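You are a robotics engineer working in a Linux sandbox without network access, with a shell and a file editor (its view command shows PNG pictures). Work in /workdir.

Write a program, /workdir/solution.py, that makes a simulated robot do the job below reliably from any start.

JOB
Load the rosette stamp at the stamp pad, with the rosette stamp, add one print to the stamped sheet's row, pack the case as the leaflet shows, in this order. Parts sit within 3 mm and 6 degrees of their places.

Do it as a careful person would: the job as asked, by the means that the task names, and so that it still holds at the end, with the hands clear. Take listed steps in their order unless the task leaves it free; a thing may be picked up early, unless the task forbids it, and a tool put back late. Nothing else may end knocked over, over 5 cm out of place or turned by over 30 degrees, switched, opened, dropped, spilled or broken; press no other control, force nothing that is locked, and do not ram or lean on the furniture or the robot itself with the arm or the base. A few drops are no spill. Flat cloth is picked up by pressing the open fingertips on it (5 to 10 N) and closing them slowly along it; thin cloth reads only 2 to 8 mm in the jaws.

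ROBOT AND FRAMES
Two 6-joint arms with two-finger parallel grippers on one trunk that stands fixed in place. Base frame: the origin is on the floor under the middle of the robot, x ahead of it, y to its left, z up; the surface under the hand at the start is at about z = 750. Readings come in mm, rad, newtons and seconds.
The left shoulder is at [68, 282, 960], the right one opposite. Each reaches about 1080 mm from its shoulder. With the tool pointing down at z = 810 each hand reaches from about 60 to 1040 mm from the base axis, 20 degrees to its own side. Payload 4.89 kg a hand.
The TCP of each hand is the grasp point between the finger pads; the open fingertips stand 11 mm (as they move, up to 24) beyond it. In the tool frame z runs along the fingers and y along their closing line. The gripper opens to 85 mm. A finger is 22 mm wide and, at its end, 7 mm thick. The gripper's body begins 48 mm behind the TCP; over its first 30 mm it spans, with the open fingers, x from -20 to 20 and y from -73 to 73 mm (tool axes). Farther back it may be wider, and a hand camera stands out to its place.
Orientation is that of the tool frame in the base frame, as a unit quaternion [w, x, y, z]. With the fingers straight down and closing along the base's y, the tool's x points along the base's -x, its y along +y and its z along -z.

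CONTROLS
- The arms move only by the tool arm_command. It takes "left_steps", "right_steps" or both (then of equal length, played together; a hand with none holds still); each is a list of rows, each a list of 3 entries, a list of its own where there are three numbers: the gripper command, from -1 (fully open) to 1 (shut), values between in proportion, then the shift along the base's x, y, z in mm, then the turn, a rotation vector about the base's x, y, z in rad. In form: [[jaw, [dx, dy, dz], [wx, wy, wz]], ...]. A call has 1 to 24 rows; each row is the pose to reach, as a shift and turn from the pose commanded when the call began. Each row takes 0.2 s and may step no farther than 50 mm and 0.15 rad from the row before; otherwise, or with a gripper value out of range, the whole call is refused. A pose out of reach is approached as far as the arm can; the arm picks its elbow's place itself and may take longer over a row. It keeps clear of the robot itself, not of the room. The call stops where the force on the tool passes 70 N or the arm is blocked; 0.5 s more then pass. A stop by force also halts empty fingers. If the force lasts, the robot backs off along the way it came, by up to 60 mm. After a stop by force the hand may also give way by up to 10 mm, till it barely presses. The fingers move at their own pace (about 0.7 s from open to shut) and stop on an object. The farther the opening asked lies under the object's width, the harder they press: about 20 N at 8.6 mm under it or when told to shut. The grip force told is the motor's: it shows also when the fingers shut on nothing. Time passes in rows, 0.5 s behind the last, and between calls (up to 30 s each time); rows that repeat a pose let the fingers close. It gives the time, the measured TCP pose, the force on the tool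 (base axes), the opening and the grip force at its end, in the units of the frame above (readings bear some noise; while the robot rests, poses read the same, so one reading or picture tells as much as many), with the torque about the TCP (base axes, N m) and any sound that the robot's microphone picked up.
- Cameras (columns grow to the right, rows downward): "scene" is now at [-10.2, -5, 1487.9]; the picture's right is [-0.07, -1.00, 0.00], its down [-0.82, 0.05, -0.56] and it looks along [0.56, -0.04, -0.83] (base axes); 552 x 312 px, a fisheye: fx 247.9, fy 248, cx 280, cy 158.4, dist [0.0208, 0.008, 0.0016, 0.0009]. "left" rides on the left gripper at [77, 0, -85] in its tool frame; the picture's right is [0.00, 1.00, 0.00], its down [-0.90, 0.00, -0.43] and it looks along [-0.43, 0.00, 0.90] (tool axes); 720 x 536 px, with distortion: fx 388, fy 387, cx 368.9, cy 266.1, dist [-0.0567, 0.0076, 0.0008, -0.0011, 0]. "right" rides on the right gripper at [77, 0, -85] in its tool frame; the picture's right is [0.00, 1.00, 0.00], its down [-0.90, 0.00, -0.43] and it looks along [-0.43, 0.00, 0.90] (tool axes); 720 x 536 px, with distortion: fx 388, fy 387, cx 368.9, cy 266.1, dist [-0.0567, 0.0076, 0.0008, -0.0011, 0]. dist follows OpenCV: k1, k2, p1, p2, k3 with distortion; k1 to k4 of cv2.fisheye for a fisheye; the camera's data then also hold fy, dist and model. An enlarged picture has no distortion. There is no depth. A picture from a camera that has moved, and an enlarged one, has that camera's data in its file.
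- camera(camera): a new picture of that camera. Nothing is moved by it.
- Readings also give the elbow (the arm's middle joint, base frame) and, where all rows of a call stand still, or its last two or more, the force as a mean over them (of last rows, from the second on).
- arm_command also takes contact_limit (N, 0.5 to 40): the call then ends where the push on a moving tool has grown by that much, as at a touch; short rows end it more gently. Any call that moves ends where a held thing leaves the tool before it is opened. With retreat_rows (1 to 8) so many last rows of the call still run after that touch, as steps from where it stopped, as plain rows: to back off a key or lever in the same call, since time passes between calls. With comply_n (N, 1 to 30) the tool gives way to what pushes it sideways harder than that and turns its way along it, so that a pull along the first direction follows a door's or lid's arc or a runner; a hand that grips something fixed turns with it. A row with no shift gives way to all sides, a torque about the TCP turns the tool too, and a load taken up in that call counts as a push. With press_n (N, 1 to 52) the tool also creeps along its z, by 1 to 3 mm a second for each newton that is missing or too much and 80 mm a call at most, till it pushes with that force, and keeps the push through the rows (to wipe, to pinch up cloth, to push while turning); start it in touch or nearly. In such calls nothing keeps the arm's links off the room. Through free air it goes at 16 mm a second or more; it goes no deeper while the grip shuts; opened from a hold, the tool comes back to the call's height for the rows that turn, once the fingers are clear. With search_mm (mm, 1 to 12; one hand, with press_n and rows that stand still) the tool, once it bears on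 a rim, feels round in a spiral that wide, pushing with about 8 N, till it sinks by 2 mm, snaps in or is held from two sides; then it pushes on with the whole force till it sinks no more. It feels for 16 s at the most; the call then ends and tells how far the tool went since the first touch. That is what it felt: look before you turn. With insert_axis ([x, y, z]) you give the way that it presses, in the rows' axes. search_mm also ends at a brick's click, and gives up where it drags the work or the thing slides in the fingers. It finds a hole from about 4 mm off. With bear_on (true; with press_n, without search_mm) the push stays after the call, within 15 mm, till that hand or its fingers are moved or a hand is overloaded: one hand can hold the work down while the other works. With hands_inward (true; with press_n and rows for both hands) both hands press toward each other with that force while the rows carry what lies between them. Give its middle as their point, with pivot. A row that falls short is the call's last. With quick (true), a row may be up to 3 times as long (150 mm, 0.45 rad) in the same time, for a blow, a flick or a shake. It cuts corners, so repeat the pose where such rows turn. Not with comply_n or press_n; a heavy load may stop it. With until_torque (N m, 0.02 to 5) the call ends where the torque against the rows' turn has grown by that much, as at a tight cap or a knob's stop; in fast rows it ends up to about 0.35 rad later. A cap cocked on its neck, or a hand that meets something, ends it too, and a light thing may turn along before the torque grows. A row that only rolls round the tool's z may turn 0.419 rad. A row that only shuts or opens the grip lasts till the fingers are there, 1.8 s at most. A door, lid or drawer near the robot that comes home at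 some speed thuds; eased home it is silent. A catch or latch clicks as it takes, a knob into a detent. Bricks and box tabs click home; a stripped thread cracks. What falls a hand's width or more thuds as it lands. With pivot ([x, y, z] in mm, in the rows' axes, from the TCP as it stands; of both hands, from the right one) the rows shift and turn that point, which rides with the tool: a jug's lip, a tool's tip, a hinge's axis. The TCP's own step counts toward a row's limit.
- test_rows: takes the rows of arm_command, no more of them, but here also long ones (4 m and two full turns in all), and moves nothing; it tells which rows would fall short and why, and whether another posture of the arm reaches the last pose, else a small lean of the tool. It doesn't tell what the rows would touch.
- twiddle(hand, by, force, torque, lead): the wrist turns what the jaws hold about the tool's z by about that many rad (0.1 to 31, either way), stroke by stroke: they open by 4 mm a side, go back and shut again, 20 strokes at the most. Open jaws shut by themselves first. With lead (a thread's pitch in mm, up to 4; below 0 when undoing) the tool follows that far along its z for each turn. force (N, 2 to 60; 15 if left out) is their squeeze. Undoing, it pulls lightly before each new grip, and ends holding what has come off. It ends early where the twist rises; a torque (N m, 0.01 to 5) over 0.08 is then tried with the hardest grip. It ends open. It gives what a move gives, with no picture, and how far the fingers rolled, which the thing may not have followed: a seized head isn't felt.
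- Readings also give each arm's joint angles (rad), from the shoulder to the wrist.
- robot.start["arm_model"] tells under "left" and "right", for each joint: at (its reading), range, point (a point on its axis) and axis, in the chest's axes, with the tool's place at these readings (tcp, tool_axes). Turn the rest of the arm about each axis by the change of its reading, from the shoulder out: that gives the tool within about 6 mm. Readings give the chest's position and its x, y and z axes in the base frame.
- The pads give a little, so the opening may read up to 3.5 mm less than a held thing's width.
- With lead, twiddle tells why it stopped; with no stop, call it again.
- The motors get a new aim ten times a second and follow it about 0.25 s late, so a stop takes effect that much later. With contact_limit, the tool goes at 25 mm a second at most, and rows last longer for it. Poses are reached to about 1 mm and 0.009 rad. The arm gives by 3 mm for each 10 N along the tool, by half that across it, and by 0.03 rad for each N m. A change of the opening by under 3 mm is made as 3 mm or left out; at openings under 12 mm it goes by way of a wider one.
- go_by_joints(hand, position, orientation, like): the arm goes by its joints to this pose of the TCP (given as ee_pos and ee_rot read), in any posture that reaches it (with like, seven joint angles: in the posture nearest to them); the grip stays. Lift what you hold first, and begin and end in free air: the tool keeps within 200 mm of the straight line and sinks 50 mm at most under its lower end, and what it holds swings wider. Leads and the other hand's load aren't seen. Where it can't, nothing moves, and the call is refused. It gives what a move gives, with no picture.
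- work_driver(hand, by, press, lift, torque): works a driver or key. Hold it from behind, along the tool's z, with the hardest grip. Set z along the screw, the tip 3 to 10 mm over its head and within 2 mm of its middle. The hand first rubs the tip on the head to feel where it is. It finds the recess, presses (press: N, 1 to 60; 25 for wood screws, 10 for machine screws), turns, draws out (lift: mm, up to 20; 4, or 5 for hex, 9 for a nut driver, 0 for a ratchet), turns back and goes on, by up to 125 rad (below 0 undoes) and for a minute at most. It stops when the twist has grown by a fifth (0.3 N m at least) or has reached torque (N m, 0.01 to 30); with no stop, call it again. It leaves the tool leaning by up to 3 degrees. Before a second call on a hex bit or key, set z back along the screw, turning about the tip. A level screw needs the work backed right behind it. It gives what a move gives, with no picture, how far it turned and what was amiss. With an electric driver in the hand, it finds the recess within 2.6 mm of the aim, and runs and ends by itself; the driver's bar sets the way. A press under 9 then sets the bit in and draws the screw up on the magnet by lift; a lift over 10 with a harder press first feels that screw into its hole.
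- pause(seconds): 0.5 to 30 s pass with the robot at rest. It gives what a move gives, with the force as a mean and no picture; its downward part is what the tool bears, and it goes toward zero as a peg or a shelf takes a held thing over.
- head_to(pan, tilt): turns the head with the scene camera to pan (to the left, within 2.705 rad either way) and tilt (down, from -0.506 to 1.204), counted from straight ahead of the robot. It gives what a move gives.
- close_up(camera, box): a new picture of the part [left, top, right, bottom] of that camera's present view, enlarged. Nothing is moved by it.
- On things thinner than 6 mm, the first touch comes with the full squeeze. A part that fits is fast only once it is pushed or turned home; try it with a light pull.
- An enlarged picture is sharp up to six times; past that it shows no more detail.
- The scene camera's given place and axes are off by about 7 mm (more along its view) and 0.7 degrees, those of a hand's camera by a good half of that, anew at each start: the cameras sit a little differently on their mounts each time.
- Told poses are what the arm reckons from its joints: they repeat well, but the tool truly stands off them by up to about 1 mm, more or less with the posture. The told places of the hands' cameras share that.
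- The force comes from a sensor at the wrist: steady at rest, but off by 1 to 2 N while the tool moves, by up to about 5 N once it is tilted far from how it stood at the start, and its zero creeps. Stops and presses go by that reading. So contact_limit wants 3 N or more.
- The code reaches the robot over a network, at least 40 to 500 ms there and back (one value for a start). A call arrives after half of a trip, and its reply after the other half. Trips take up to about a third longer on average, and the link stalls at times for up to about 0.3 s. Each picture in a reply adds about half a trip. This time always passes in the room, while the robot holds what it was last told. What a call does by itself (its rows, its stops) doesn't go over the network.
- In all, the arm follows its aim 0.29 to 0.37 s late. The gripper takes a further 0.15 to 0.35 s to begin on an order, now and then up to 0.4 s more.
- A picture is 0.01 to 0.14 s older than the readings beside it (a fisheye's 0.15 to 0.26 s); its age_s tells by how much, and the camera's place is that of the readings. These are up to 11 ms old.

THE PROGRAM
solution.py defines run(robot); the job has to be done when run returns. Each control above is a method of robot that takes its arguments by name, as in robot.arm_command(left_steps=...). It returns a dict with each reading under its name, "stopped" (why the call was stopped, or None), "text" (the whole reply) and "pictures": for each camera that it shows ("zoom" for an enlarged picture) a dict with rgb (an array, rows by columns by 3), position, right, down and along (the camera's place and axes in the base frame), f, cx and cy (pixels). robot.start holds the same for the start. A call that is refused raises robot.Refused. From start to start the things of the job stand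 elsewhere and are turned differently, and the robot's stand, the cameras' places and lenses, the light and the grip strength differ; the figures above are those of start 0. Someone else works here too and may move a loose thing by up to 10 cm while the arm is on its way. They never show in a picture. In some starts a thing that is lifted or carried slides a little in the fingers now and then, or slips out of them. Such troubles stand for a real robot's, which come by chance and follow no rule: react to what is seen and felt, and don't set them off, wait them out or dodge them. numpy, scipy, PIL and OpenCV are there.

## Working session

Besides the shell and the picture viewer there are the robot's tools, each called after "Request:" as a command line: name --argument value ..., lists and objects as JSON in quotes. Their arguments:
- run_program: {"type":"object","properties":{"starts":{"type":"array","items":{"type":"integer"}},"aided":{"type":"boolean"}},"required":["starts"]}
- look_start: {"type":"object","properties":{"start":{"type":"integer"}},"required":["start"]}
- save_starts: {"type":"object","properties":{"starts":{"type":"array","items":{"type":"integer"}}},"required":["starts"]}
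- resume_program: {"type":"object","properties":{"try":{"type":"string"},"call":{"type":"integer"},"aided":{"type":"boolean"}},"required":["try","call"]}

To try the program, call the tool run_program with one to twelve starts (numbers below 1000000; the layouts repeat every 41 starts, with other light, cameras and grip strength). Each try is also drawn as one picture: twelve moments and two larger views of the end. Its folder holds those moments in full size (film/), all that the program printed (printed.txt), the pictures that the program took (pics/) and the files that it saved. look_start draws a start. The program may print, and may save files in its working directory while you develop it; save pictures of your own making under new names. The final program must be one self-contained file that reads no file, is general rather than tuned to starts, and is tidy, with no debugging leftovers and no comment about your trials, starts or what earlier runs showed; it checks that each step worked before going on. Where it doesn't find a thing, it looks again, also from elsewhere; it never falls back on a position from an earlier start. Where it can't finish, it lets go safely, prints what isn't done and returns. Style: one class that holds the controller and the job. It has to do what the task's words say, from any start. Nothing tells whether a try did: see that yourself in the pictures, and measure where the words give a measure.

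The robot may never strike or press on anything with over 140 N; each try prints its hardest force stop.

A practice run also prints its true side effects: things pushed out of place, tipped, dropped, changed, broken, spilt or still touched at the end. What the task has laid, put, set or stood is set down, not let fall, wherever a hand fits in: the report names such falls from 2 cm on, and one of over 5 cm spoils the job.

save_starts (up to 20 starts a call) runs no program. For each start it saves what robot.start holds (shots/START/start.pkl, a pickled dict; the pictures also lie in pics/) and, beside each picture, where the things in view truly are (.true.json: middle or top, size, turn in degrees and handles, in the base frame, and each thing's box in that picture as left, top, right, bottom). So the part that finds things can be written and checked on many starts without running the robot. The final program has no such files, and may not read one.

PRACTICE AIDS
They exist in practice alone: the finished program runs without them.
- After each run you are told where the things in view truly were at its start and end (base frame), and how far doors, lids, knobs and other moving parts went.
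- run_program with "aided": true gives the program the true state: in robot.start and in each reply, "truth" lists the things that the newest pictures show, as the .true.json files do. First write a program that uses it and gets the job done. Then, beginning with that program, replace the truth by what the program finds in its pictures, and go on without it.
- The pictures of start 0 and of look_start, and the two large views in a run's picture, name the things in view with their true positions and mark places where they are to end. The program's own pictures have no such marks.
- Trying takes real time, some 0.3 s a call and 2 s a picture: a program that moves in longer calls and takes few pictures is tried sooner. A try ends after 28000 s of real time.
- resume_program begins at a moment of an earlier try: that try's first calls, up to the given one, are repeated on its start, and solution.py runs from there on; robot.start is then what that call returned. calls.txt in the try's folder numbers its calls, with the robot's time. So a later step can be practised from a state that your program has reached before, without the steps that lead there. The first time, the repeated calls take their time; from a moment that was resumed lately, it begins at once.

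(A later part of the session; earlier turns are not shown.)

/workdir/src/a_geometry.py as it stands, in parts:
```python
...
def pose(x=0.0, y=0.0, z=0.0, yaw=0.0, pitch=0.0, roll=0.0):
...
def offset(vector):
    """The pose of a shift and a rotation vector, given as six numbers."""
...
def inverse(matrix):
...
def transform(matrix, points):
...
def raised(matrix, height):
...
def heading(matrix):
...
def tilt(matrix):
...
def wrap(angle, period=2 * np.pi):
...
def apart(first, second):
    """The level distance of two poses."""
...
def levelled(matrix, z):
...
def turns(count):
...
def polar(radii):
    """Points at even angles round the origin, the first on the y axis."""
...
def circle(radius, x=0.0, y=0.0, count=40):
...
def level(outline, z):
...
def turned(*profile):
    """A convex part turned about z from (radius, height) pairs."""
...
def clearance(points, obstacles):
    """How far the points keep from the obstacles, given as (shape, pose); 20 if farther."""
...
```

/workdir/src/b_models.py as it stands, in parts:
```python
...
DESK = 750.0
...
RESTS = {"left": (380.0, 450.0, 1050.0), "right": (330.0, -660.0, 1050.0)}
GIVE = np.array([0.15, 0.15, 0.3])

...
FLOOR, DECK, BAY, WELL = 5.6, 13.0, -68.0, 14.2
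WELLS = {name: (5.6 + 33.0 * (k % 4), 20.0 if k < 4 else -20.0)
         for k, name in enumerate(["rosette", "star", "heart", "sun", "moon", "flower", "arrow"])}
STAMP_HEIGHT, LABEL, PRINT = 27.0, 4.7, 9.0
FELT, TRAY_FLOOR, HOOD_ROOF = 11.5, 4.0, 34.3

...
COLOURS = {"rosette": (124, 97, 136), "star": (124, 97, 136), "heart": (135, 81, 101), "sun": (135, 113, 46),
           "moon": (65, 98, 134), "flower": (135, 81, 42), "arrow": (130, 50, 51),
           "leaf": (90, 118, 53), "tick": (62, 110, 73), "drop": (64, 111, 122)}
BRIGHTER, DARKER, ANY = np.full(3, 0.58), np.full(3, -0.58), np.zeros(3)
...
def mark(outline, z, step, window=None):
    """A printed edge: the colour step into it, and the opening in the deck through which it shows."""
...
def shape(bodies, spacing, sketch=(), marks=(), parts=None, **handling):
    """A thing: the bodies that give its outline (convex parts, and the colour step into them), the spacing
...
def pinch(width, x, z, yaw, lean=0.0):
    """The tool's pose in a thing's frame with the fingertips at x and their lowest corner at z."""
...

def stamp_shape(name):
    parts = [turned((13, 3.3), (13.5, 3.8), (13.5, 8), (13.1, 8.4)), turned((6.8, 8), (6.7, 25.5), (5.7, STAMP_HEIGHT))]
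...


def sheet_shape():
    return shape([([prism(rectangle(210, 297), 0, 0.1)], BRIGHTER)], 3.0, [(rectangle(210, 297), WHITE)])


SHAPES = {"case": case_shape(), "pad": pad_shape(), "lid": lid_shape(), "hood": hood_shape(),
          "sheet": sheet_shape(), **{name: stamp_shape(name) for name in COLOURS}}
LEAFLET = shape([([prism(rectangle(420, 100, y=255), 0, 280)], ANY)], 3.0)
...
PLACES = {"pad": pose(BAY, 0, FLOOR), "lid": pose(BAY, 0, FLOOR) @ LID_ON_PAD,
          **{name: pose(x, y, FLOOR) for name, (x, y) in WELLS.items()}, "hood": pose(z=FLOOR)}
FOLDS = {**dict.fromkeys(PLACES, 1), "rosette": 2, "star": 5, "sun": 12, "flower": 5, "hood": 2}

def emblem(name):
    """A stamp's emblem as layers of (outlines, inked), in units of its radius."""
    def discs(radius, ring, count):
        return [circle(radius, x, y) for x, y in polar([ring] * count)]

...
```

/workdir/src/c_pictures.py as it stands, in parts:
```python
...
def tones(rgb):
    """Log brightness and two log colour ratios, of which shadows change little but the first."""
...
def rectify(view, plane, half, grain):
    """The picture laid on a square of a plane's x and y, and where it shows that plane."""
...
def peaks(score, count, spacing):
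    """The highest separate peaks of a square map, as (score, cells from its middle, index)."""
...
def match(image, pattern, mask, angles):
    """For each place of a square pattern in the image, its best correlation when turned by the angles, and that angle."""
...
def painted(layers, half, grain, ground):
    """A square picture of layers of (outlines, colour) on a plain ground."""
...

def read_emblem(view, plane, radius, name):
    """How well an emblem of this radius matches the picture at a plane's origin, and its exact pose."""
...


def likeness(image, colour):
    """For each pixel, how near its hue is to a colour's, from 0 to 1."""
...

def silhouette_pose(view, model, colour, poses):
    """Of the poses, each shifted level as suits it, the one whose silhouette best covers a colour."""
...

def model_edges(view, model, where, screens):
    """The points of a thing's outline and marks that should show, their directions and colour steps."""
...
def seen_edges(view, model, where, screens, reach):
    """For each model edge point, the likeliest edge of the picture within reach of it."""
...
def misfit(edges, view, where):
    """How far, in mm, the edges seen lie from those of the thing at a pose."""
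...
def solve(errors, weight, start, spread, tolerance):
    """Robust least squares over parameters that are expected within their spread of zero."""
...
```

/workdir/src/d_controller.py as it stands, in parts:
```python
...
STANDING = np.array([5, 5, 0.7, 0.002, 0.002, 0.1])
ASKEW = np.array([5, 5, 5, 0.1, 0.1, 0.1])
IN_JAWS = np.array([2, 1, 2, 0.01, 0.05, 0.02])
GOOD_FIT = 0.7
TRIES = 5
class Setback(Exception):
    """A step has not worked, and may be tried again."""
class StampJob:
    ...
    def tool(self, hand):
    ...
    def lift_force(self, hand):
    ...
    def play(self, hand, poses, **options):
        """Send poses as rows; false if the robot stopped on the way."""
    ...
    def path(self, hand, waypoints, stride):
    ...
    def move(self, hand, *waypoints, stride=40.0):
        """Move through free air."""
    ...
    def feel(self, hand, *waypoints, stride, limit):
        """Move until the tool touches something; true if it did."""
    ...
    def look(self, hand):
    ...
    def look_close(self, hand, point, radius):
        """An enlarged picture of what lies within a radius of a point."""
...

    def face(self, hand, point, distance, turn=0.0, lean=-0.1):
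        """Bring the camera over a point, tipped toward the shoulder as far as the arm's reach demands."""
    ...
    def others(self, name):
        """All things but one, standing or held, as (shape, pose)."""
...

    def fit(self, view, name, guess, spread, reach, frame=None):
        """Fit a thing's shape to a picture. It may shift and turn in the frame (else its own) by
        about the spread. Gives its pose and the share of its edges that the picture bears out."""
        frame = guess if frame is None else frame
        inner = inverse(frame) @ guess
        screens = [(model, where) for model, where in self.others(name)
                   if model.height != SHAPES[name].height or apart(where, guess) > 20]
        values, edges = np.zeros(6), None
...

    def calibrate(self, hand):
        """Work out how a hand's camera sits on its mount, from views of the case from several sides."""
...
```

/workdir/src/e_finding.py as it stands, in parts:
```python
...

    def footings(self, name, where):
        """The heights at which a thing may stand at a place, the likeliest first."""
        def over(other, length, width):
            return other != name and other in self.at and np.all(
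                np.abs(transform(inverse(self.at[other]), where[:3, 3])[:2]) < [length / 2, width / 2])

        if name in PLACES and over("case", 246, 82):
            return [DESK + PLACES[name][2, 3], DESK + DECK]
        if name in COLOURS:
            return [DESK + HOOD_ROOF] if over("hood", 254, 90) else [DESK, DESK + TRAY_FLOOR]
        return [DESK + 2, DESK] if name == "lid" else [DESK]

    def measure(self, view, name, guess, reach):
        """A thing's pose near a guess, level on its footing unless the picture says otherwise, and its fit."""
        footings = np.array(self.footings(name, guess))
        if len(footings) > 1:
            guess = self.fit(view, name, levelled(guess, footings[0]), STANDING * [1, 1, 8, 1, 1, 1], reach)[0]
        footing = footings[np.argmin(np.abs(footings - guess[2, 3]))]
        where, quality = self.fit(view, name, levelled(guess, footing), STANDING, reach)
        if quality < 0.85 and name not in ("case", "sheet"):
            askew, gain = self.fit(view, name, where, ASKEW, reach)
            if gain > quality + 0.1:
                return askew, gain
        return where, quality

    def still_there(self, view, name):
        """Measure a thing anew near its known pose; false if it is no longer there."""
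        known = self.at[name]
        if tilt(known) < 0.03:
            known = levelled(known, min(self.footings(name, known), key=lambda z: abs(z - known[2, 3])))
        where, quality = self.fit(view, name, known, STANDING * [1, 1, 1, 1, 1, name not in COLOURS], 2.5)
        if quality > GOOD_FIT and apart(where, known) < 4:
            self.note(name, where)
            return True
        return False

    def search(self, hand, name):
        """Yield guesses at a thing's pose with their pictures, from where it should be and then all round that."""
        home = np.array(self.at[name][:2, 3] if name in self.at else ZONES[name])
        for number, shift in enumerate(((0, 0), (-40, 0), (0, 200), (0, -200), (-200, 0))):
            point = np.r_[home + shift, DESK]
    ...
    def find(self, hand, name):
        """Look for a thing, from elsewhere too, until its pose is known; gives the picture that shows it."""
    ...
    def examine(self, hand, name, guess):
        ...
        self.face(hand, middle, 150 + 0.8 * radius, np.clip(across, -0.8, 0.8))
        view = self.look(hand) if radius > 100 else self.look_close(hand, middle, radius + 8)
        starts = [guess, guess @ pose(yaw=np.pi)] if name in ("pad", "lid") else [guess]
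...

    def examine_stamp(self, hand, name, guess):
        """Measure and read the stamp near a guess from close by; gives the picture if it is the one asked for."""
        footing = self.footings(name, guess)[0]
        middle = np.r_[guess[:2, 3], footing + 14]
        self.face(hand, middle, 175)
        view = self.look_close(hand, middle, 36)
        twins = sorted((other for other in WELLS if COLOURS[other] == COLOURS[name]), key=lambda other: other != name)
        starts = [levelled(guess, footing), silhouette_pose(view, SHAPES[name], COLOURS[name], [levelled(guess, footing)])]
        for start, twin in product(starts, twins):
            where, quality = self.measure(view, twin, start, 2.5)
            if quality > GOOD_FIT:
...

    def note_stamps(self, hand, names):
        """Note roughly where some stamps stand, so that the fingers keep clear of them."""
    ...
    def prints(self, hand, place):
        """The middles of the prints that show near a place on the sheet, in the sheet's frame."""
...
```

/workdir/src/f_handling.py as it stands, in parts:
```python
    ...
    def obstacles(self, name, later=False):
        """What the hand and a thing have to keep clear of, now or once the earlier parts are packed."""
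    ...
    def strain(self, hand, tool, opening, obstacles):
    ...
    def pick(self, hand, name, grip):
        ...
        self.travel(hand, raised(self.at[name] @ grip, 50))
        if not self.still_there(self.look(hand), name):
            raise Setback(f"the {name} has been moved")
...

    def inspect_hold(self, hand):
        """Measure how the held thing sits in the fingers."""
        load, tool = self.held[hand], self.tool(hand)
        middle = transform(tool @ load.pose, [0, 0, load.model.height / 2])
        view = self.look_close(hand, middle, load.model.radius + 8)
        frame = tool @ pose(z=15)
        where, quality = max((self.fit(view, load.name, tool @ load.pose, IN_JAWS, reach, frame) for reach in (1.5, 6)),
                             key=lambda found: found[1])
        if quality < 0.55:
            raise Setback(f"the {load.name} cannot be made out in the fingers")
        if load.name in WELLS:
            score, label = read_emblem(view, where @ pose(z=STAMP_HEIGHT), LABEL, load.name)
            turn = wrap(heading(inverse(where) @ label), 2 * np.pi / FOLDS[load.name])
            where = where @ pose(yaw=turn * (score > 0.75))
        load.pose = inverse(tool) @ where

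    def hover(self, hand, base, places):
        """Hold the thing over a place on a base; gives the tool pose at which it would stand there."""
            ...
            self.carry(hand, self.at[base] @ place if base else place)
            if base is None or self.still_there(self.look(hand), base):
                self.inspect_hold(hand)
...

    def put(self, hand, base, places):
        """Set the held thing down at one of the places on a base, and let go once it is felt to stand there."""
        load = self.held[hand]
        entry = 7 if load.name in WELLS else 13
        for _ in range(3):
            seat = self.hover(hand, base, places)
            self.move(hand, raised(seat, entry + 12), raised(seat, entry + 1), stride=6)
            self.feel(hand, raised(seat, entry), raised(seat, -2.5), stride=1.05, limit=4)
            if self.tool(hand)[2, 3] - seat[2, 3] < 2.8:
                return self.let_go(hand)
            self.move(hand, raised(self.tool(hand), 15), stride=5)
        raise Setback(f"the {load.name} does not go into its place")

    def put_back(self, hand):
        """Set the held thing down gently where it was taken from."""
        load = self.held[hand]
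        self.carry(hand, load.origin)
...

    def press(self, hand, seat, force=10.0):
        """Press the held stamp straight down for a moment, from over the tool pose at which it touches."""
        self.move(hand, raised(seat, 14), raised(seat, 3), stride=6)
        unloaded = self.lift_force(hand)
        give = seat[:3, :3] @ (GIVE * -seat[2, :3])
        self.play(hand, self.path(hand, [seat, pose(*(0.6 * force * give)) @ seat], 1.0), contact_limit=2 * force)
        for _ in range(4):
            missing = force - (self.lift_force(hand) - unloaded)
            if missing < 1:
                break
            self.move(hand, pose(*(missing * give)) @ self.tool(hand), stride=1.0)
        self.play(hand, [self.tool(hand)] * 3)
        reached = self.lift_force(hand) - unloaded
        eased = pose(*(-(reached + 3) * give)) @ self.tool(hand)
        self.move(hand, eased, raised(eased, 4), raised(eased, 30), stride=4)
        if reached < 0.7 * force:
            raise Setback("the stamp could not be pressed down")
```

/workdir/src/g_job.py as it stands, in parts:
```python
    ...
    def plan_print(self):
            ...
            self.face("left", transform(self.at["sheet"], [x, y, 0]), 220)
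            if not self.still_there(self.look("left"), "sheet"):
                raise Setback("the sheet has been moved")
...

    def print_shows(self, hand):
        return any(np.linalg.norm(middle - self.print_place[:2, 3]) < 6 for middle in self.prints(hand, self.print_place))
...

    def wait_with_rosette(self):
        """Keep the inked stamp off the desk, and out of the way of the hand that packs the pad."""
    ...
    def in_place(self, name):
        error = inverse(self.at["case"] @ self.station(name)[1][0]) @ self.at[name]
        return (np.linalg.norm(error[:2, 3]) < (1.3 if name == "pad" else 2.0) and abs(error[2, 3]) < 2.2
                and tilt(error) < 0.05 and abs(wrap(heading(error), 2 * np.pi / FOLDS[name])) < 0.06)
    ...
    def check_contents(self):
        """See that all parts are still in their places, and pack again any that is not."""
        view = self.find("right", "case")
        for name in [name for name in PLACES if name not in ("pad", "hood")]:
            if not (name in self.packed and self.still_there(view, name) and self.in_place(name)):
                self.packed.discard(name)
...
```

View /tmp/m.png

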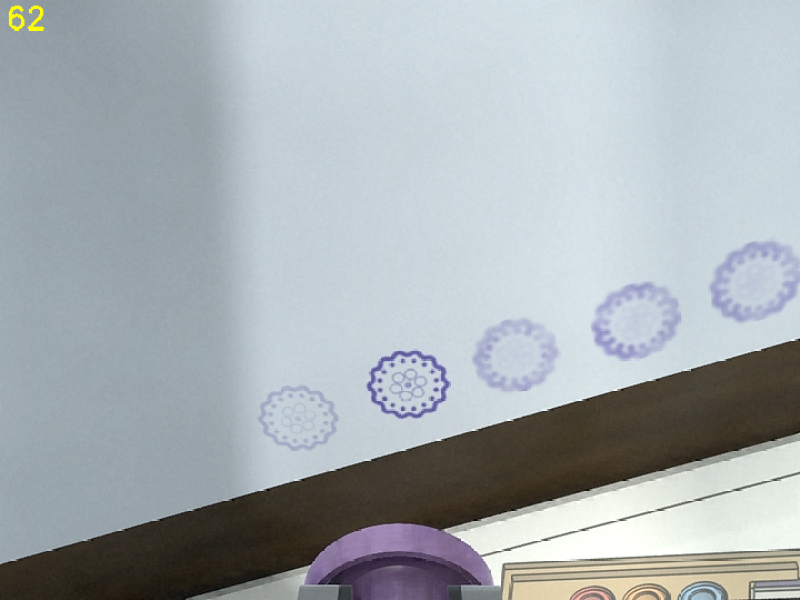

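```bash
cd /workdir
cat > /tmp/q.py <<'E'
import sys,re; sys.path.insert(0,'/workdir/tools')
from off import *
def ringfit(v,T,name):
    m=shape([([turned((4,26),(4,27))],ANY)],0.5,marks=[mark(circle(LABEL,count=90),STAMP_HEIGHT,DARKER),mark(circle(0.872*LABEL,count=90),STAMP_HEIGHT,BRIGHTER)]); m.bodies=[]
    x=np.zeros(4)
    for sc in (0.6,0.4,0.3,0.3):
        e=seen_edges(v,m,pose(*x[:3])@T,[],sc)
        dark=np.where(np.linalg.norm(e.points[:,:2],axis=1)>4.4,1,-1)
        x=solve(lambda p:misfit(e,v,pose(*p[:3])@T)+p[3]*dark,e.weight,x,np.array([5,5,8,0.3]),0.04)
    return pose(*x[:3])@T,x[3],np.std(misfit(e,v,pose(*x[:3])@T)+x[3]*dark),e.scale
for run in ('014_start0','014_start1'):
    j,log,V,X=load(run)
    for l in open(f'/workdir/runs/{run}/trace.txt'):
        m=re.match(r'#(\d+) t\d+ +(exam|hold) (star|heart|sun|moon|flower|arrow) ',l)
        if not m or 'False' in l: continue
        k,kind,name=int(m[1]),m[2],m[3]; v=V[k](); restore(j,X[k+1])
        T=j.at[name] if kind=='exam' else v.tool@j.held[v.hand].pose
        if kind=='hold': print('   ',end='')
        S,b,s,sc=ringfit(v,T,name); t=[t for t in v.reply['truth'] if t['name']==name+' stamp'][0]
        print(k,kind,name,T[:3,3],S[:3,3],t['centre'],t['foot_top_z'],'bias %.3f sd %.3f scale %.1f'%(b,s,sc))
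E
python3 /tmp/q.py
```

```text
137 exam star [627.73 169.   750.15] [627.72 168.99 750.2 ] [627.0, 168.0, 763.0] [750.0, 777.0] bias 0.001 sd 0.014 scale 6.9
   145 hold star [ 583.68 -271.42  792.72] [ 583.62 -271.33  792.85] [584.0, -272.0, 806.0] [792.0, 819.0] bias -0.008 sd 0.022 scale 11.4
151 exam star [ 584.15 -272.16  755.76] [ 583.91 -271.94  756.65] [584.0, -272.0, 769.0] [756.0, 783.0] bias 0.002 sd 0.014 scale 6.9
156 exam heart [ 881.47 -196.43  750.28] [ 880.27 -196.76  754.39] [880.0, -197.0, 767.0] [754.0, 781.0] bias 0.024 sd 0.012 scale 7.0
   164 hold heart [ 585.69 -304.26  794.28] [ 584.78 -303.01  796.18] [586.0, -304.0, 809.0] [795.0, 823.0] bias 0.006 sd 0.029 scale 11.9
170 exam heart [ 586.99 -304.23  755.7 ] [ 586.95 -304.24  755.88] [587.0, -304.0, 769.0] [756.0, 783.0] bias 0.027 sd 0.013 scale 6.8
172 exam sun [ 871.49 -241.33  750.33] [ 870.65 -241.5   753.94] [871.0, -242.0, 767.0] [754.0, 781.0] bias 0.025 sd 0.013 scale 7.0
   180 hold sun [ 588.26 -336.18  793.87] [ 587.21 -334.76  796.24] [588.0, -336.0, 810.0] [796.0, 823.0] bias 0.002 sd 0.100 scale 11.8
186 exam sun [ 590.46 -336.55  753.93] [ 590.46 -336.56  753.99] [588.0, -337.0, 771.0] [755.0, 787.0] bias 0.002 sd 0.093 scale 6.8
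188 exam moon [ 868.11 -282.87  753.8 ] [ 868.16 -282.85  753.55] [868.0, -283.0, 767.0] [754.0, 781.0] bias 0.025 sd 0.013 scale 6.9
   196 hold moon [ 540.73 -241.3   792.18] [ 540.81 -241.28  792.08] [541.0, -241.0, 805.0] [791.0, 819.0] bias 0.005 sd 0.015 scale 11.4
202 exam moon [ 542.   -241.35  755.67] [ 541.96 -241.36  755.89] [542.0, -242.0, 769.0] [756.0, 783.0] bias 0.025 sd 0.013 scale 6.8
204 exam flower [ 837.97 -191.01  753.9 ] [ 838.04 -190.99  753.47] [838.0, -191.0, 767.0] [754.0, 781.0] bias 0.026 sd 0.013 scale 6.9
   212 hold flower [ 542.7  -274.2   792.57] [ 542.7  -274.16  792.53] [543.0, -274.0, 805.0] [792.0, 819.0] bias 0.000 sd 0.015 scale 11.4
218 exam flower [ 543.65 -274.72  755.61] [ 543.66 -274.72  755.56] [544.0, -275.0, 769.0] [756.0, 783.0] bias 0.027 sd 0.014 scale 6.8
220 exam arrow [ 822.41 -275.82  753.9 ] [ 822.35 -275.84  754.36] [822.0, -276.0, 767.0] [754.0, 781.0] bias 0.024 sd 0.013 scale 7.0
228 exam arrow [ 851.56 -281.78  753.82] [ 851.48 -281.81  754.4 ] [852.0, -283.0, 767.0] [754.0, 781.0] bias 0.024 sd 0.013 scale 7.0
   236 hold arrow [ 546.32 -308.03  792.24] [ 546.36 -308.08  792.17] [547.0, -309.0, 805.0] [792.0, 819.0] bias 0.007 sd 0.017 scale 11.4
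242 exam arrow [ 547.01 -307.36  755.71] [ 546.9  -307.36  756.21] [547.0, -307.0, 769.0] [756.0, 783.0] bias 0.026 sd 0.012 scale 6.8
246 exam star [ 584.09 -271.61  755.75] [ 584.03 -271.63  755.99] [584.0, -272.0, 769.0] [756.0, 783.0] bias 0.025 sd 0.013 scale 6.8
248 exam arrow [ 547.23 -307.39  755.67] [ 547.19 -307.38  755.81] [547.0, -307.0, 769.0] [756.0, 783.0] bias 0.025 sd 0.013 scale 6.8
136 exam star [752.02 164.36 750.18] [751.99 164.35 750.35] [752.0, 164.0, 763.0] [750.0, 777.0] bias 0.003 sd 0.014 scale 6.8
   144 hold star [ 569.84 -317.99  792.93] [ 569.8  -317.9   793.06] [570.0, -318.0, 806.0] [792.0, 820.0] bias -0.015 sd 0.034 scale 11.5
150 exam star [ 570.96 -317.15  755.7 ] [ 570.71 -316.91  756.52] [570.0, -317.0, 769.0] [756.0, 783.0] bias 0.003 sd 0.015 scale 6.9
155 exam heart [ 876.63 -231.49  750.22] [ 875.78 -231.59  753.76] [876.0, -233.0, 767.0] [754.0, 781.0] bias 0.057 sd 0.013 scale 7.0
159 exam heart [ 875.69 -231.46  753.9 ] [ 875.72 -231.47  753.78] [876.0, -233.0, 767.0] [754.0, 781.0] bias 0.055 sd 0.014 scale 7.0
   167 hold heart [ 568.28 -350.55  791.93] [ 568.28 -350.56  791.91] [568.0, -351.0, 805.0] [792.0, 819.0] bias 0.018 sd 0.031 scale 11.4
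   173 hold heart [ 566.92 -350.14  791.84] [ 566.9  -350.11  791.86] [567.0, -351.0, 805.0] [791.0, 819.0] bias 0.020 sd 0.030 scale 11.4
179 exam heart [ 567.27 -349.08  755.7 ] [ 567.19 -349.09  755.94] [568.0, -350.0, 769.0] [756.0, 783.0] bias 0.060 sd 0.014 scale 6.9
181 exam sun [ 871.17 -277.96  750.26] [ 870.3  -277.96  753.82] [871.0, -279.0, 767.0] [754.0, 781.0] bias 0.058 sd 0.013 scale 7.0
185 exam sun [ 871.46 -278.18  750.2 ] [ 870.69 -278.2   753.52] [871.0, -279.0, 767.0] [754.0, 781.0] bias 0.058 sd 0.015 scale 7.0
   193 hold sun [ 565.55 -380.82  793.6 ] [ 564.51 -378.6   796.65] [566.0, -381.0, 809.0] [795.0, 822.0] bias 0.017 sd 0.037 scale 12.0
```

```bash
cd /workdir/tools && cat > /tmp/e.py <<'E'
from ed import *
rep("GIVE = np.array([0.15, 0.15, 0.3])","GIVE = 0.5")
rep("""FELT, TRAY_FLOOR, HOOD_ROOF = 11.5, 4.0, 34.3""","""FELT, HOOD_ROOF = 11.5, 34.3
TOP = pose(z=STAMP_HEIGHT)""")
block("def stamp_shape(name):","def sheet_shape():",'''def stamp_shape():
    parts = [turned((13, 3.3), (13.5, 3.8), (13.5, 8), (13.1, 8.4)), turned((6.8, 8), (6.7, 25.5), (5.7, STAMP_HEIGHT))]
    grips = [pinch(13.3, 0, 11, yaw, lean) for yaw in turns(24) for lean in (0, 0.25, -0.25, 0.5, -0.5)]
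    return shape([(parts, ANY)], 1.0, width=13.3, grips=grips)


def label_shape(name):
    """The dark ring round a stamp's emblem, in the frame of the stamp's top."""
    marks = [mark(LABEL * outlines[0], 0, DARKER if inked else BRIGHTER) for outlines, inked in emblem(name)[:2]]
    return shape([], 0.4, marks=marks, parts=[turned((LABEL, -1), (LABEL, 0))])


''')
s=open('/workdir/src/b_models.py').read(); a=s.index('\n\ndef emblem(name):'); em=s[a:]; s=s[:a]
s=s.replace('\n\ndef stamp_shape():',em+'\n\ndef stamp_shape():').replace("**{name: stamp_shape(name) for name in COLOURS}}","**dict.fromkeys(COLOURS, stamp_shape())}\nLABELS = {name: label_shape(name) for name in WELLS}\nPLAIN_RING = LABELS[\"star\"]")
open('/workdir/src/b_models.py','w').write(s)
block("def read_emblem(","def likeness(",'''def label_places(view, plane, radius):
    """Poses on a plane, within a radius of its origin, at which a label's ring shows, the nearest first."""
    grain = 0.25
    darkness = -tones(rectify(view, plane, radius + 5.25, grain)[0])[..., 0]
    ring, mask = (painted([([circle(outer)], 1), ([circle(inner)], 0)], 5.25, grain, 0)
                  for outer, inner in ((LABEL, 0.872 * LABEL), (5.2, 3.5)))
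    score = match(cv2.GaussianBlur(darkness, (0, 0), 1.0), cv2.GaussianBlur(ring, (0, 0), 1.0), mask, [0.0])[0]
    places = [cells * grain for value, cells, _ in peaks(score, 3, 8 / grain) if value > 0.4]
    return [plane @ pose(*place) for place in sorted(places, key=np.linalg.norm)]


def read_emblem(view, label, name):
    """How well a stamp's emblem matches the picture at a label, and the label's pose turned the least to suit it."""
    grain, half = LABEL / 40, 180 // FOLDS[name]
    darkness = -rectify(view, label, 1.15 * LABEL, grain)[0][..., 1]
    pattern = cv2.GaussianBlur(painted(emblem(name), 1.05, 1 / 40, 0), (0, 0), 1.0)
    disc = painted([([circle(1.05)], 1)], 1.05, 1 / 40, 0)
    score, angle = match(darkness, pattern, disc, np.radians(np.arange(-half, half)))
    best, cells, index = peaks(score, 1, 1)[0]
    return best, label @ pose(*(cells * grain), 0, angle[index])


''')
block("def silhouette_pose(","def model_edges(","")
s=open('/workdir/src/c_pictures.py').read()
s+='''

def fit_shape(view, model, guess, spread, scopes, screens=(), frame=None):
    """Fit a shape to the edges within ever smaller scopes of it. It may shift and turn in the frame (else its
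    own) by about the spread. Gives its pose and the share of its edges that the picture bears out."""
    frame = guess if frame is None else frame
    inner = inverse(frame) @ guess
    values, edges = np.zeros(6), None
    for scope in scopes:
        edges = seen_edges(view, model, frame @ offset(values) @ inner, screens, scope)
        if edges is None:
            return guess, 0.0
        values = solve(lambda v: misfit(edges, view, frame @ offset(v) @ inner), edges.weight,
                       values, spread, max(scope / 2, 0.7 / edges.scale))
    where = frame @ offset(values) @ inner
    close = np.abs(misfit(edges, view, where)) < max(0.4, 1.0 / edges.scale)
    return where, np.mean(close * edges.weight)
'''
open('/workdir/src/c_pictures.py','w').write(s)
block("    def fit(self, view","    def calibrate(",'''    def fit(self, view, name, guess, spread, reach, frame=None):
        """Fit a thing's shape to a picture in which other things may hide parts of it."""
        screens = [(model, where) for model, where in self.others(name)
                   if model is not SHAPES[name] or apart(where, guess) > 20]
        return fit_shape(view, SHAPES[name], guess, spread, np.geomspace(reach, 0.6, 5), screens, frame)

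''')
rep("GOOD_FIT = 0.7","SHIFTED = np.array([5, 5, 10, 0, 0, 0])\nTIPPED = np.array([0, 0, 0, 0.1, 0.1, 0])\nGOOD_FIT = 0.7")
rep('''    def face(self, hand, point''','''    def look_at(self, hand, name, where):
        """A picture of a thing, enlarged unless the thing is big."""
        model = SHAPES[name]
        if model.radius > 100:
            return self.look(hand)
        return self.look_close(hand, transform(where, [0, 0, model.height / 2]), max(model.radius + 8, 34))

    def face(self, hand, point''')
block("    def footings(","    def search(",'''    def footings(self, name, where):
        """The heights at which a thing may stand at a place, the likeliest first."""
        if name in PLACES and clearance(level(where[None, :2, 3], DESK + 2), [(SHAPES["case"], self.at["case"])]) < 0:
            return np.array([DESK + PLACES[name][2, 3], DESK + DECK])
        return np.array([DESK + 2, DESK] if name == "lid" else [DESK])

    def measure(self, view, name, guess, reach):
        """A thing's pose near a guess, level on its footing unless the picture says otherwise, and its fit."""
        footings = self.footings(name, guess)
        if len(footings) > 1:
            guess = self.fit(view, name, levelled(guess, footings[0]), STANDING * [1, 1, 8, 1, 1, 1], reach)[0]
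        footing = footings[np.argmin(np.abs(footings - guess[2, 3]))]
        where, quality = self.fit(view, name, levelled(guess, footing), STANDING, reach)
        if quality < 0.85 and name not in ("case", "sheet"):
            askew, gain = self.fit(view, name, where, ASKEW, reach)
            if gain > quality + 0.1:
                return askew, gain
        return where, quality

    def measure_stamp(self, view, name, guess, radius):
        """A stamp's pose, if it shows within a radius of a guess: its label tells its place, its outline its tilt."""
        for label in label_places(view, guess @ TOP, radius):
            label = fit_shape(view, PLAIN_RING, label, SHIFTED, (1.0, 0.7, 0.5))[0]
            where, quality = None, 0.5
            for axis in [(0, 0), *polar([0.2] * 6)]:
                start = label @ offset([0, 0, 0, *axis, 0])
                tipped, share = self.fit(view, name, start @ inverse(TOP), TIPPED, 2.0, start)
                if share > quality + 0.05:
                    where, quality = tipped, share
                if quality > 0.85:
                    break
            if where is not None:
                score, label = read_emblem(view, fit_shape(view, PLAIN_RING, where @ TOP, SHIFTED, (0.7, 0.5))[0], name)
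                if score > 0.83:
                    return fit_shape(view, LABELS[name], label, SHIFTED, (0.4, 0.3))[0] @ inverse(TOP)
        return None

    def standing_stamp(self, view, name, guess, radius):
        """Measure a stamp that is not held and record its pose; false if it does not show near the guess."""
        where = self.measure_stamp(view, name, guess, radius)
        if where is not None:
            top = where @ TOP
            self.note(name, where if tilt(where) > 0.06 else levelled(top, top[2, 3] - STAMP_HEIGHT))
        return where is not None

    def still_there(self, view, name):
        """Measure a thing anew near its known pose; false if it is no longer there."""
        known = self.at[name]
        if name in WELLS:
            return self.standing_stamp(view, name, known, 4)
        if tilt(known) < 0.03:
            known = levelled(known, min(self.footings(name, known), key=lambda z: abs(z - known[2, 3])))
        where, quality = self.fit(view, name, known, STANDING, 2.5)
        if quality > GOOD_FIT and apart(where, known) < 4:
            self.note(name, where)
            return True
        return False

    def confirm(self, hand, name):
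        """Look at a thing from where the hand is; false if it is no longer where it was."""
        return self.still_there(self.look_at(hand, name, self.at[name]), name)

''')
rep("view = self.look(hand) if radius > 100 else self.look_close(hand, middle, radius + 8)","view = self.look_at(hand, name, guess)")
block("    def examine_stamp(","    def note_stamps(",'''    def examine_stamp(self, hand, name, guess):
        """Measure and read the stamp near a guess from close by; gives the picture if it is the one asked for."""
        guess = levelled(guess, DESK + 4)
        self.face(hand, guess[:3, 3], 185)
        view = self.look_at(hand, name, guess)
        twins = sorted((other for other in WELLS if COLOURS[other] == COLOURS[name]), key=lambda other: other != name)
        found = next((twin for twin in twins if self.standing_stamp(view, twin, guess, 20)), None)
        return view if found == name else None

''')
rep('''if not self.still_there(self.look(hand), name):''','''if not self.confirm(hand, name):''')
rep('''self.still_there(self.look(hand), base)''','''self.confirm(hand, base)''')
rep('''self.still_there(self.look("left"), "sheet")''','''self.confirm("left", "sheet")''')
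block("    def inspect_hold(","    def hover(",'''    def inspect_hold(self, hand):
        """Measure how the held thing sits in the fingers."""
        load, tool = self.held[hand], self.tool(hand)
        guess = tool @ load.pose
        view = self.look_at(hand, load.name, guess)
        if load.name in WELLS:
            where = self.measure_stamp(view, load.name, guess, 12)
        else:
            fits = [self.fit(view, load.name, guess, IN_JAWS, reach, tool @ pose(z=15)) for reach in (1.5, 6)]
            where, quality = max(fits, key=lambda found: found[1])
            where = where if quality > 0.55 else None
        if where is None:
            self.put_back(hand)
            raise Setback(f"the {load.name} cannot be made out in the fingers")
        load.pose = inverse(tool) @ where

''')
block("    def put(self","    def put_back(",'''    def put(self, hand, base, places):
        """Set the held thing down at one of the places on a base. A stamp is let go just short of touching,
        so that it leaves no mark; anything else once it is felt to stand there."""
        load = self.held[hand]
        entry, end = (7, 1.0) if load.name in WELLS else (13, -2.5)
        for _ in range(3):
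            seat = self.hover(hand, base, places)
            self.move(hand, raised(seat, entry + 12), raised(seat, entry + 1), stride=6)
            self.feel(hand, raised(seat, entry), raised(seat, end), stride=1.05, limit=4)
            if self.tool(hand)[2, 3] - seat[2, 3] < 2.7:
                return self.let_go(hand)
            self.move(hand, raised(self.tool(hand), 15), stride=5)
        self.put_back(hand)
        raise Setback(f"the {load.name} does not go into its place")

''')
block("    def press(self",None,'''    def press(self, hand, seat, force=10.0):
        """Press straight down for a moment, from over the tool pose at which the touch is expected."""
        self.move(hand, raised(seat, 14), raised(seat, 3), stride=6)
        unloaded, reached = self.lift_force(hand), 0.0
        self.feel(hand, raised(seat, -1.5), stride=1.0, limit=force)
        for _ in range(6):
            reached = self.lift_force(hand) - unloaded
            if reached > force - 1 or abs(self.tool(hand)[2, 3] - seat[2, 3]) > 2.8:
                break
            self.move(hand, raised(self.tool(hand), -min(GIVE * (force - reached), 2.5)), stride=1.0)
        self.play(hand, [self.tool(hand)] * 3)
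        miss = abs(self.tool(hand)[2, 3] - seat[2, 3])
        self.move(hand, raised(self.tool(hand), 12), raised(self.tool(hand), 36), stride=4)
        if reached < 0.7 * force or miss > 2.8:
            raise Setback("the stamp could not be pressed down")
''')
block("    def print_shows(","    def wait_with_rosette(",'''    def paper(self):
        """The places on the sheet for the stamp that is to print."""
        return "sheet", [self.print_place @ pose(yaw=turn) for turn in turns(12)]

    def load_stamp(self):
        hand = self.take("rosette", [self.paper(), self.station("rosette")])
        self.press(hand, self.hover(hand, "pad", [pose(0, -1, FELT, turn) for turn in turns(12)]))

    def press_print(self):
        """Stand the stamp on the sheet and press on its top. Unlike a held stamp it then lies quite flat,
        and does not push the paper aside."""
        hand = self.take("rosette", [self.paper(), self.station("rosette")])
        self.put(hand, *self.paper())
        if not (self.confirm(hand, "sheet") and self.confirm(hand, "rosette")):
            self.find(hand, "sheet")
            self.find(hand, "rosette")
        stamp = self.at["rosette"]
        if apart(stamp, self.at["sheet"] @ self.print_place) > 1.8 or tilt(stamp) > 0:
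            raise Setback("the stamp does not stand in the row")
        tops = [levelled(stamp, DESK) @ pose(yaw=turn) @ pinch(0, 11 * np.cos(lean), STAMP_HEIGHT, 0, lean)
                for lean in (0.25, 0.4, 0.55) for turn in turns(24)]
        top = min(tops, key=lambda tool: self.strain(hand, tool, 0, self.obstacles("rosette")) - 4 * tilt(tool))
        self.jaws[hand] = 0.0
        self.move(hand, raised(self.tool(hand), 10), raised(top, 45))
        self.press(hand, top)

    def print_shows(self):
        """Lift the stamp off the sheet and look for the new print."""
        hand = self.take("rosette", [self.station("rosette")])
        self.face(hand, (self.at["sheet"] @ self.print_place)[:3, 3], 200)
        if not self.confirm(hand, "sheet"):
            self.find(hand, "sheet")
            raise Setback("the sheet has been moved")
        return any(np.linalg.norm(middle - self.print_place[:2, 3]) < 8 for middle in self.prints(hand, self.print_place))

    def make_print(self):
        """Load the rosette stamp and print with it; a press is repeated only if it has left no print."""
        if not (self.pressed and self.persist(self.print_shows)):
            self.persist(self.load_stamp)
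            self.persist(self.press_print)
            if not self.persist(self.print_shows):
                raise Setback("the stamp has left no print")

''')
rep('''        self.move(hand, raised(self.tool(hand), 10), raised(top, 45))
        self.press(hand, top)
''','''        self.move(hand, raised(self.tool(hand), 10), raised(top, 45))
        self.pressed = True
        self.press(hand, top)
''')
rep('''            self.persist(self.press_print)
''','''            self.press_print()
''')
rep('''        view = self.find("right", "case")
''','''        self.find("right", "case")
''')
rep('''self.still_there(view, name) and self.in_place(name)''','''self.confirm("right", name) and self.in_place(name)''')
rep('''abs(error[2, 3]) < 2.2''','''abs(error[2, 3]) < 2.0''')
E
PYTHONPATH=. python3 /tmp/e.py && cd .. && cat > /tmp/q.py <<'E'
import sys,re,time; sys.path.insert(0,'/workdir/tools')
from off import *
import off
sc=[]; f0=off.read_emblem
def re_(*a): r=f0(*a); sc.append(round(float(r[0]),2)); return r
off.read_emblem=re_
for run in ('014_start0','014_start1'):
    j,log,V,X=load(run); ff=j.fit; qs=[]
    def fit(*a): r=ff(*a); qs.append(round(float(r[1]),2)); return r
    j.fit=fit
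    for l in open(f'/workdir/runs/{run}/trace.txt'):
        m=re.match(r'#(\d+) t\d+ +(exam|hold) (rosette|star|heart|sun|moon|flower|arrow) ',l)
        if not m: continue
        k,kind,name=int(m[1]),m[2],m[3]; v=V[k](); t=true(v.reply,name); sc.clear(); qs.clear(); t0=time.time()
        G=pose(t[0,3]+4,t[1,3]-5,754) if kind=='exam' else v.tool@j.held[v.hand].pose
        S=j.measure_stamp(v,name,G,20 if kind=='exam' else 12); tt=[t for t in v.reply['truth'] if t['name']==name+' stamp'][0]
        print(k,kind,name,S is not None and (transform(S,[0,0,13.5])-tt['centre'],round(np.degrees(wrap(heading(S)-heading(t),2*np.pi/FOLDS[name]))),round(np.degrees(tilt(S)),1)),tt['tilt'],qs,sc,round(time.time()-t0,1))
E
python3 /tmp/q.py
```

```text
65 exam rosette (array([ 0.56, -0.28,  1.91]), 0, np.float64(0.1)) 0 [1.0] [0.96] 0.5
73 hold rosette False 2 [0.81, 0.32, 0.19, 0.45, 0.44, 0.42, 0.39] [0.66] 0.7
82 hold rosette (array([0.13, 0.66, 1.37]), 0, np.float64(0.8)) 1 [0.93] [0.87] 0.5
129 hold rosette (array([-1.73,  1.61,  1.97]), 0, np.float64(1.6)) 0 [1.0] [0.93] 0.5
135 exam rosette (array([0.09, 0.63, 1.04]), 0, np.float64(0.2)) 0 [1.0] [0.96] 0.5
137 exam star (array([0.7 , 1.  , 0.97]), 0, np.float64(0.1)) 0 [1.0] [0.97] 0.3
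145 hold star False 0 [0.97] [0.68] 0.2
151 exam star (array([-0.16,  0.14,  1.41]), -1, np.float64(0.1)) 0 [1.0] [0.97] 0.3
156 exam heart (array([0.23, 0.24, 1.04]), -1, np.float64(0.1)) 0 [0.99] [0.98] 1.0
164 hold heart (array([-0.75,  0.46,  0.22]), -1, np.float64(0.1)) 0 [0.97] [0.9] 0.9
170 exam heart (array([-0.06, -0.23,  0.52]), 0, np.float64(0.1)) 0 [1.0] [0.99] 1.0
172 exam sun (array([-0.39,  0.47,  0.59]), 0, np.float64(0.1)) 0 [0.99] [0.97] 0.2
180 hold sun (array([-0.67,  0.89,  0.54]), 0, np.float64(0.9)) 0 [0.98] [0.92] 0.2
186 exam sun False 12 [0.0, 0.0, 0.0, 0.0, 0.31, 0.0, 0.0] [] 0.1
188 exam moon (array([0.09, 0.11, 0.24]), 0, np.float64(0.2)) 0 [1.0] [0.98] 1.0
196 hold moon (array([-0.34, -0.25,  0.75]), 0, np.float64(0.4)) 1 [1.0] [0.84] 1.0
202 exam moon (array([-0.13,  0.62,  0.6 ]), 0, np.float64(0.2)) 0 [1.0] [0.98] 1.0
204 exam flower (array([0.02, 0.  , 0.14]), -1, np.float64(0.0)) 0 [1.0] [0.99] 0.3
212 hold flower (array([-0.33, -0.25,  1.15]), 0, np.float64(0.1)) 0 [0.96] [0.97] 0.3
218 exam flower (array([-3.18, -0.03,  3.83]), 0, np.float64(9.4)) 0 [0.0, 0.67, 0.5, 0.56, 0.39, 0.51, 0.41] [0.95] 0.5
220 exam arrow (array([0.3 , 0.14, 1.05]), 0, np.float64(0.1)) 0 [1.0] [0.97] 0.9
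224 exam arrow False 0 [] [] 0.0
228 exam arrow (array([-0.6 ,  1.19,  1.1 ]), 0, np.float64(0.2)) 0 [1.0] [0.97] 0.9
236 hold arrow (array([-0.68,  1.06,  0.81]), 0, np.float64(0.2)) 0 [1.0] [0.85] 0.9
242 exam arrow (array([ 0.02, -1.16,  0.96]), 1, np.float64(3.5)) 0 [0.88] [0.97] 0.9
246 exam star (array([0.05, 0.39, 0.58]), 0, np.float64(0.2)) 0 [1.0] [0.98] 0.3
248 exam arrow (array([ 0.26, -1.27,  0.64]), 1, np.float64(3.8)) 0 [0.88] [0.97] 0.9
65 exam rosette (array([ 0.35, -0.15,  1.03]), -1, np.float64(0.1)) 0 [1.0] [0.94] 0.5
73 hold rosette (array([-0.85,  0.35,  1.44]), -1, np.float64(1.0)) 1 [0.93] [0.95] 0.5
82 hold rosette False 1 [0.75, 0.37, 0.1, 0.19, 0.38, 0.45, 0.46] [0.71] 0.7
128 hold rosette False 0 [1.0] [0.8] 0.5
134 exam rosette (array([ 0.25, -0.33,  1.08]), 0, np.float64(0.1)) 0 [1.0] [0.96] 0.5
136 exam star (array([-0.03,  0.37,  1.13]), 0, np.float64(0.1)) 0 [0.99] [0.97] 0.2
144 hold star False 1 [] [] 0.0
150 exam star (array([0.58, 0.25, 1.36]), -1, np.float64(0.2)) 0 [1.0] [0.97] 0.3
155 exam heart (array([-0.36,  1.45,  0.36]), -1, np.float64(0.5)) 0 [0.98] [0.98] 1.0
159 exam heart (array([-0.27,  1.58,  0.22]), -1, np.float64(0.2)) 0 [0.98] [0.98] 0.9
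167 hold heart False 0 [0.95] [0.74] 0.9
173 hold heart False 1 [0.9] [0.75] 0.9
179 exam heart (array([-0.73,  0.93,  0.25]), -1, np.float64(0.2)) 0 [0.98] [0.99] 0.9
181 exam sun (array([-0.85,  1.07,  0.43]), 0, np.float64(0.6)) 0 [0.98] [0.98] 0.2
185 exam sun (array([-0.44,  0.83,  0.06]), 0, np.float64(0.5)) 0 [0.99] [0.98] 0.2
193 hold sun False 0 [] [] 0.0
199 exam sun (array([ 0.94,  1.08, -1.13]), -1, np.float64(10.0)) 12 [0.0, 1.0] [0.98] 0.2
203 exam sun (array([ 0.97,  1.01, -1.48]), -1, np.float64(9.9)) 12 [0.0, 1.0] [0.98] 0.2
207 exam sun (array([ 0.8 ,  0.78, -1.5 ]), -1, np.float64(10.0)) 12 [0.0, 1.0] [0.98] 0.2
211 exam sun (array([ 0.84,  1.01, -1.34]), -1, np.float64(9.9)) 12 [0.0, 1.0] [0.98] 0.2
```

```bash
cd /workdir && python3 tools/vw.py 014_start0 3 420 73 129 145 && cp /tmp/m.png /tmp/a.png && python3 tools/vw.py 014_start1 3 420 144 167 193 && python3 -c "
import cv2,numpy as np; cv2.imwrite('/tmp/m.png',np.vstack([cv2.imread('/tmp/a.png'),cv2.imread('/tmp/m.png')]))"
```

```text
(no output)
```

View /tmp/m.png

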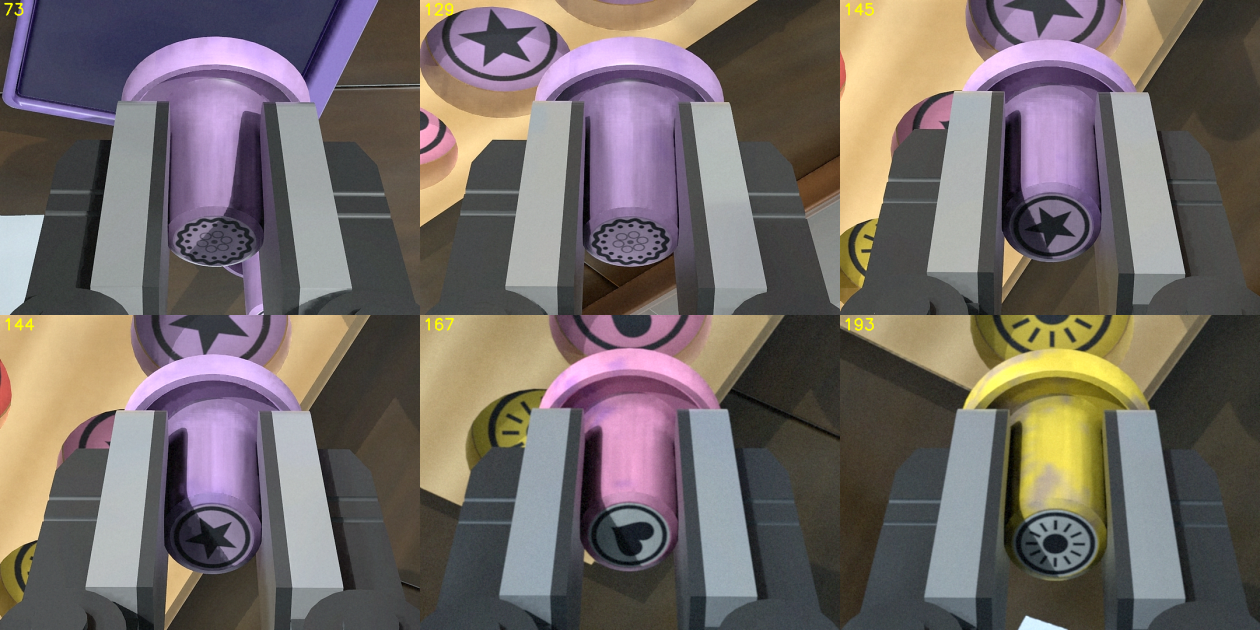

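```bash
cd /workdir/tools && cat > /tmp/e.py <<'E'
from ed import *
block("def label_places(","def likeness(",'''def label_places(view, plane, radius):
    """Poses on a plane, within a radius of its origin, at which a label's ring shows, the nearest first."""
    grain = 0.2
    brightness = tones(rectify(view, plane, radius + 5.4, grain)[0])[..., 0]
    lines = cv2.morphologyEx(brightness, cv2.MORPH_BLACKHAT, cv2.getStructuringElement(cv2.MORPH_ELLIPSE, (7, 7)))
    ring = painted([([circle(LABEL)], 1), ([circle(0.872 * LABEL)], 0)], 5.4, grain, 0)
    mask = painted([([circle(5.4)], 1), ([circle(3.3)], 0)], 5.4, grain, 0)
    score = match(cv2.GaussianBlur(lines, (0, 0), 1.2), cv2.GaussianBlur(ring, (0, 0), 1.2), mask, [0.0])[0]
    places = [cells * grain for value, cells, _ in peaks(score, 3, 8 / grain) if value > 0.4]
    return [plane @ pose(*place) for place in sorted(places, key=np.linalg.norm)]


def read_emblem(view, label, name):
    """How well a stamp's emblem matches the picture at a label, and the label's pose turned the least to suit it."""
    grain, half = LABEL / 40, 180 // FOLDS[name]
    image = rectify(view, label, 1.15 * LABEL, grain)[0][..., 1]
    ink, paper = np.percentile(image[10:-10, 10:-10], [5, 70])
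    darkness = -np.minimum(image, 0.3 * ink + 0.7 * paper)
    pattern = cv2.GaussianBlur(painted(emblem(name), 1.05, 1 / 40, 0), (0, 0), 1.0)
    disc = painted([([circle(1.02)], 1)], 1.05, 1 / 40, 0)
    score, angle = match(darkness, pattern, disc, np.radians(np.arange(-half, half)))
    best, cells, index = peaks(score, 1, 1)[0]
    return best, label @ pose(*(cells * grain), 0, angle[index])


''')
rep('''        """Fit a thing's shape to a picture in which other things may hide parts of it."""
        screens = [(model, where) for model, where in self.others(name)
                   if model is not SHAPES[name] or apart(where, guess) > 20]
''','''        """Fit a thing's shape to a picture in which other things hide parts of it. The case counts as
        a little lower, so that what barely stands out of it is not taken as hidden."""
        screens = [(model, raised(where, -2.0 * (model is SHAPES["case"]))) for model, where in self.others(name)
                   if model is not SHAPES[name] or apart(where, guess) > 20]
''')
rep('''            label = fit_shape(view, PLAIN_RING, label, SHIFTED, (1.0, 0.7, 0.5))[0]
            where, quality = None, 0.5
            for axis in [(0, 0), *polar([0.2] * 6)]:
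                start = label @ offset([0, 0, 0, *axis, 0])
''','''            where, quality = None, 0.5
            for axis in [(0, 0), *polar([0.2] * 6)]:
                start = fit_shape(view, PLAIN_RING, label @ offset([0, 0, 0, *axis, 0]), SHIFTED, (1.0, 0.7, 0.5))[0]
''')
E
PYTHONPATH=. python3 /tmp/e.py && cd .. && sed -i 's/^off.read_emblem=re_/off.read_emblem=re_\np0=off.peaks\ndef pk(s,c,sp):\n    r=p0(s,c,sp)\n    if c==3: sc.append([round(float(x[0]),2) for x in r])\n    return r\noff.peaks=pk/' /tmp/q.py && sed -i 's/S is not None and (transform(S,\[0,0,13.5\])-tt\[.centre.\],/S is not None and (transform(S,[0,0,13])-tt["centre"],/; s/round(np.degrees(tilt(S)),1)/round(float(np.degrees(tilt(S))),1)/' /tmp/q.py && python3 /tmp/q.py | sed 's/array//'
```

```text
Traceback (most recent call last):
  File "/tmp/q.py", line 22, in <module>
    S=j.measure_stamp(v,name,G,20 if kind=='exam' else 12); tt=[t for t in v.reply['truth'] if t['name']==name+' stamp'][0]
  File "<string>", line 816, in measure_stamp
  File "/tmp/q.py", line 5, in re_
    def re_(*a): r=f0(*a); sc.append(round(float(r[0]),2)); return r
                   ~~^^^^
  File "<string>", line 439, in read_emblem
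  File "<string>", line 401, in match
cv2.error: OpenCV(4.12.0) /io/opencv/modules/imgproc/src/templmatch.cpp:1168: error: (-215:Assertion failed) (depth == CV_8U || depth == CV_32F) && type == _templ.type() && _img.dims() <= 2 in function 'matchTemplate'
```

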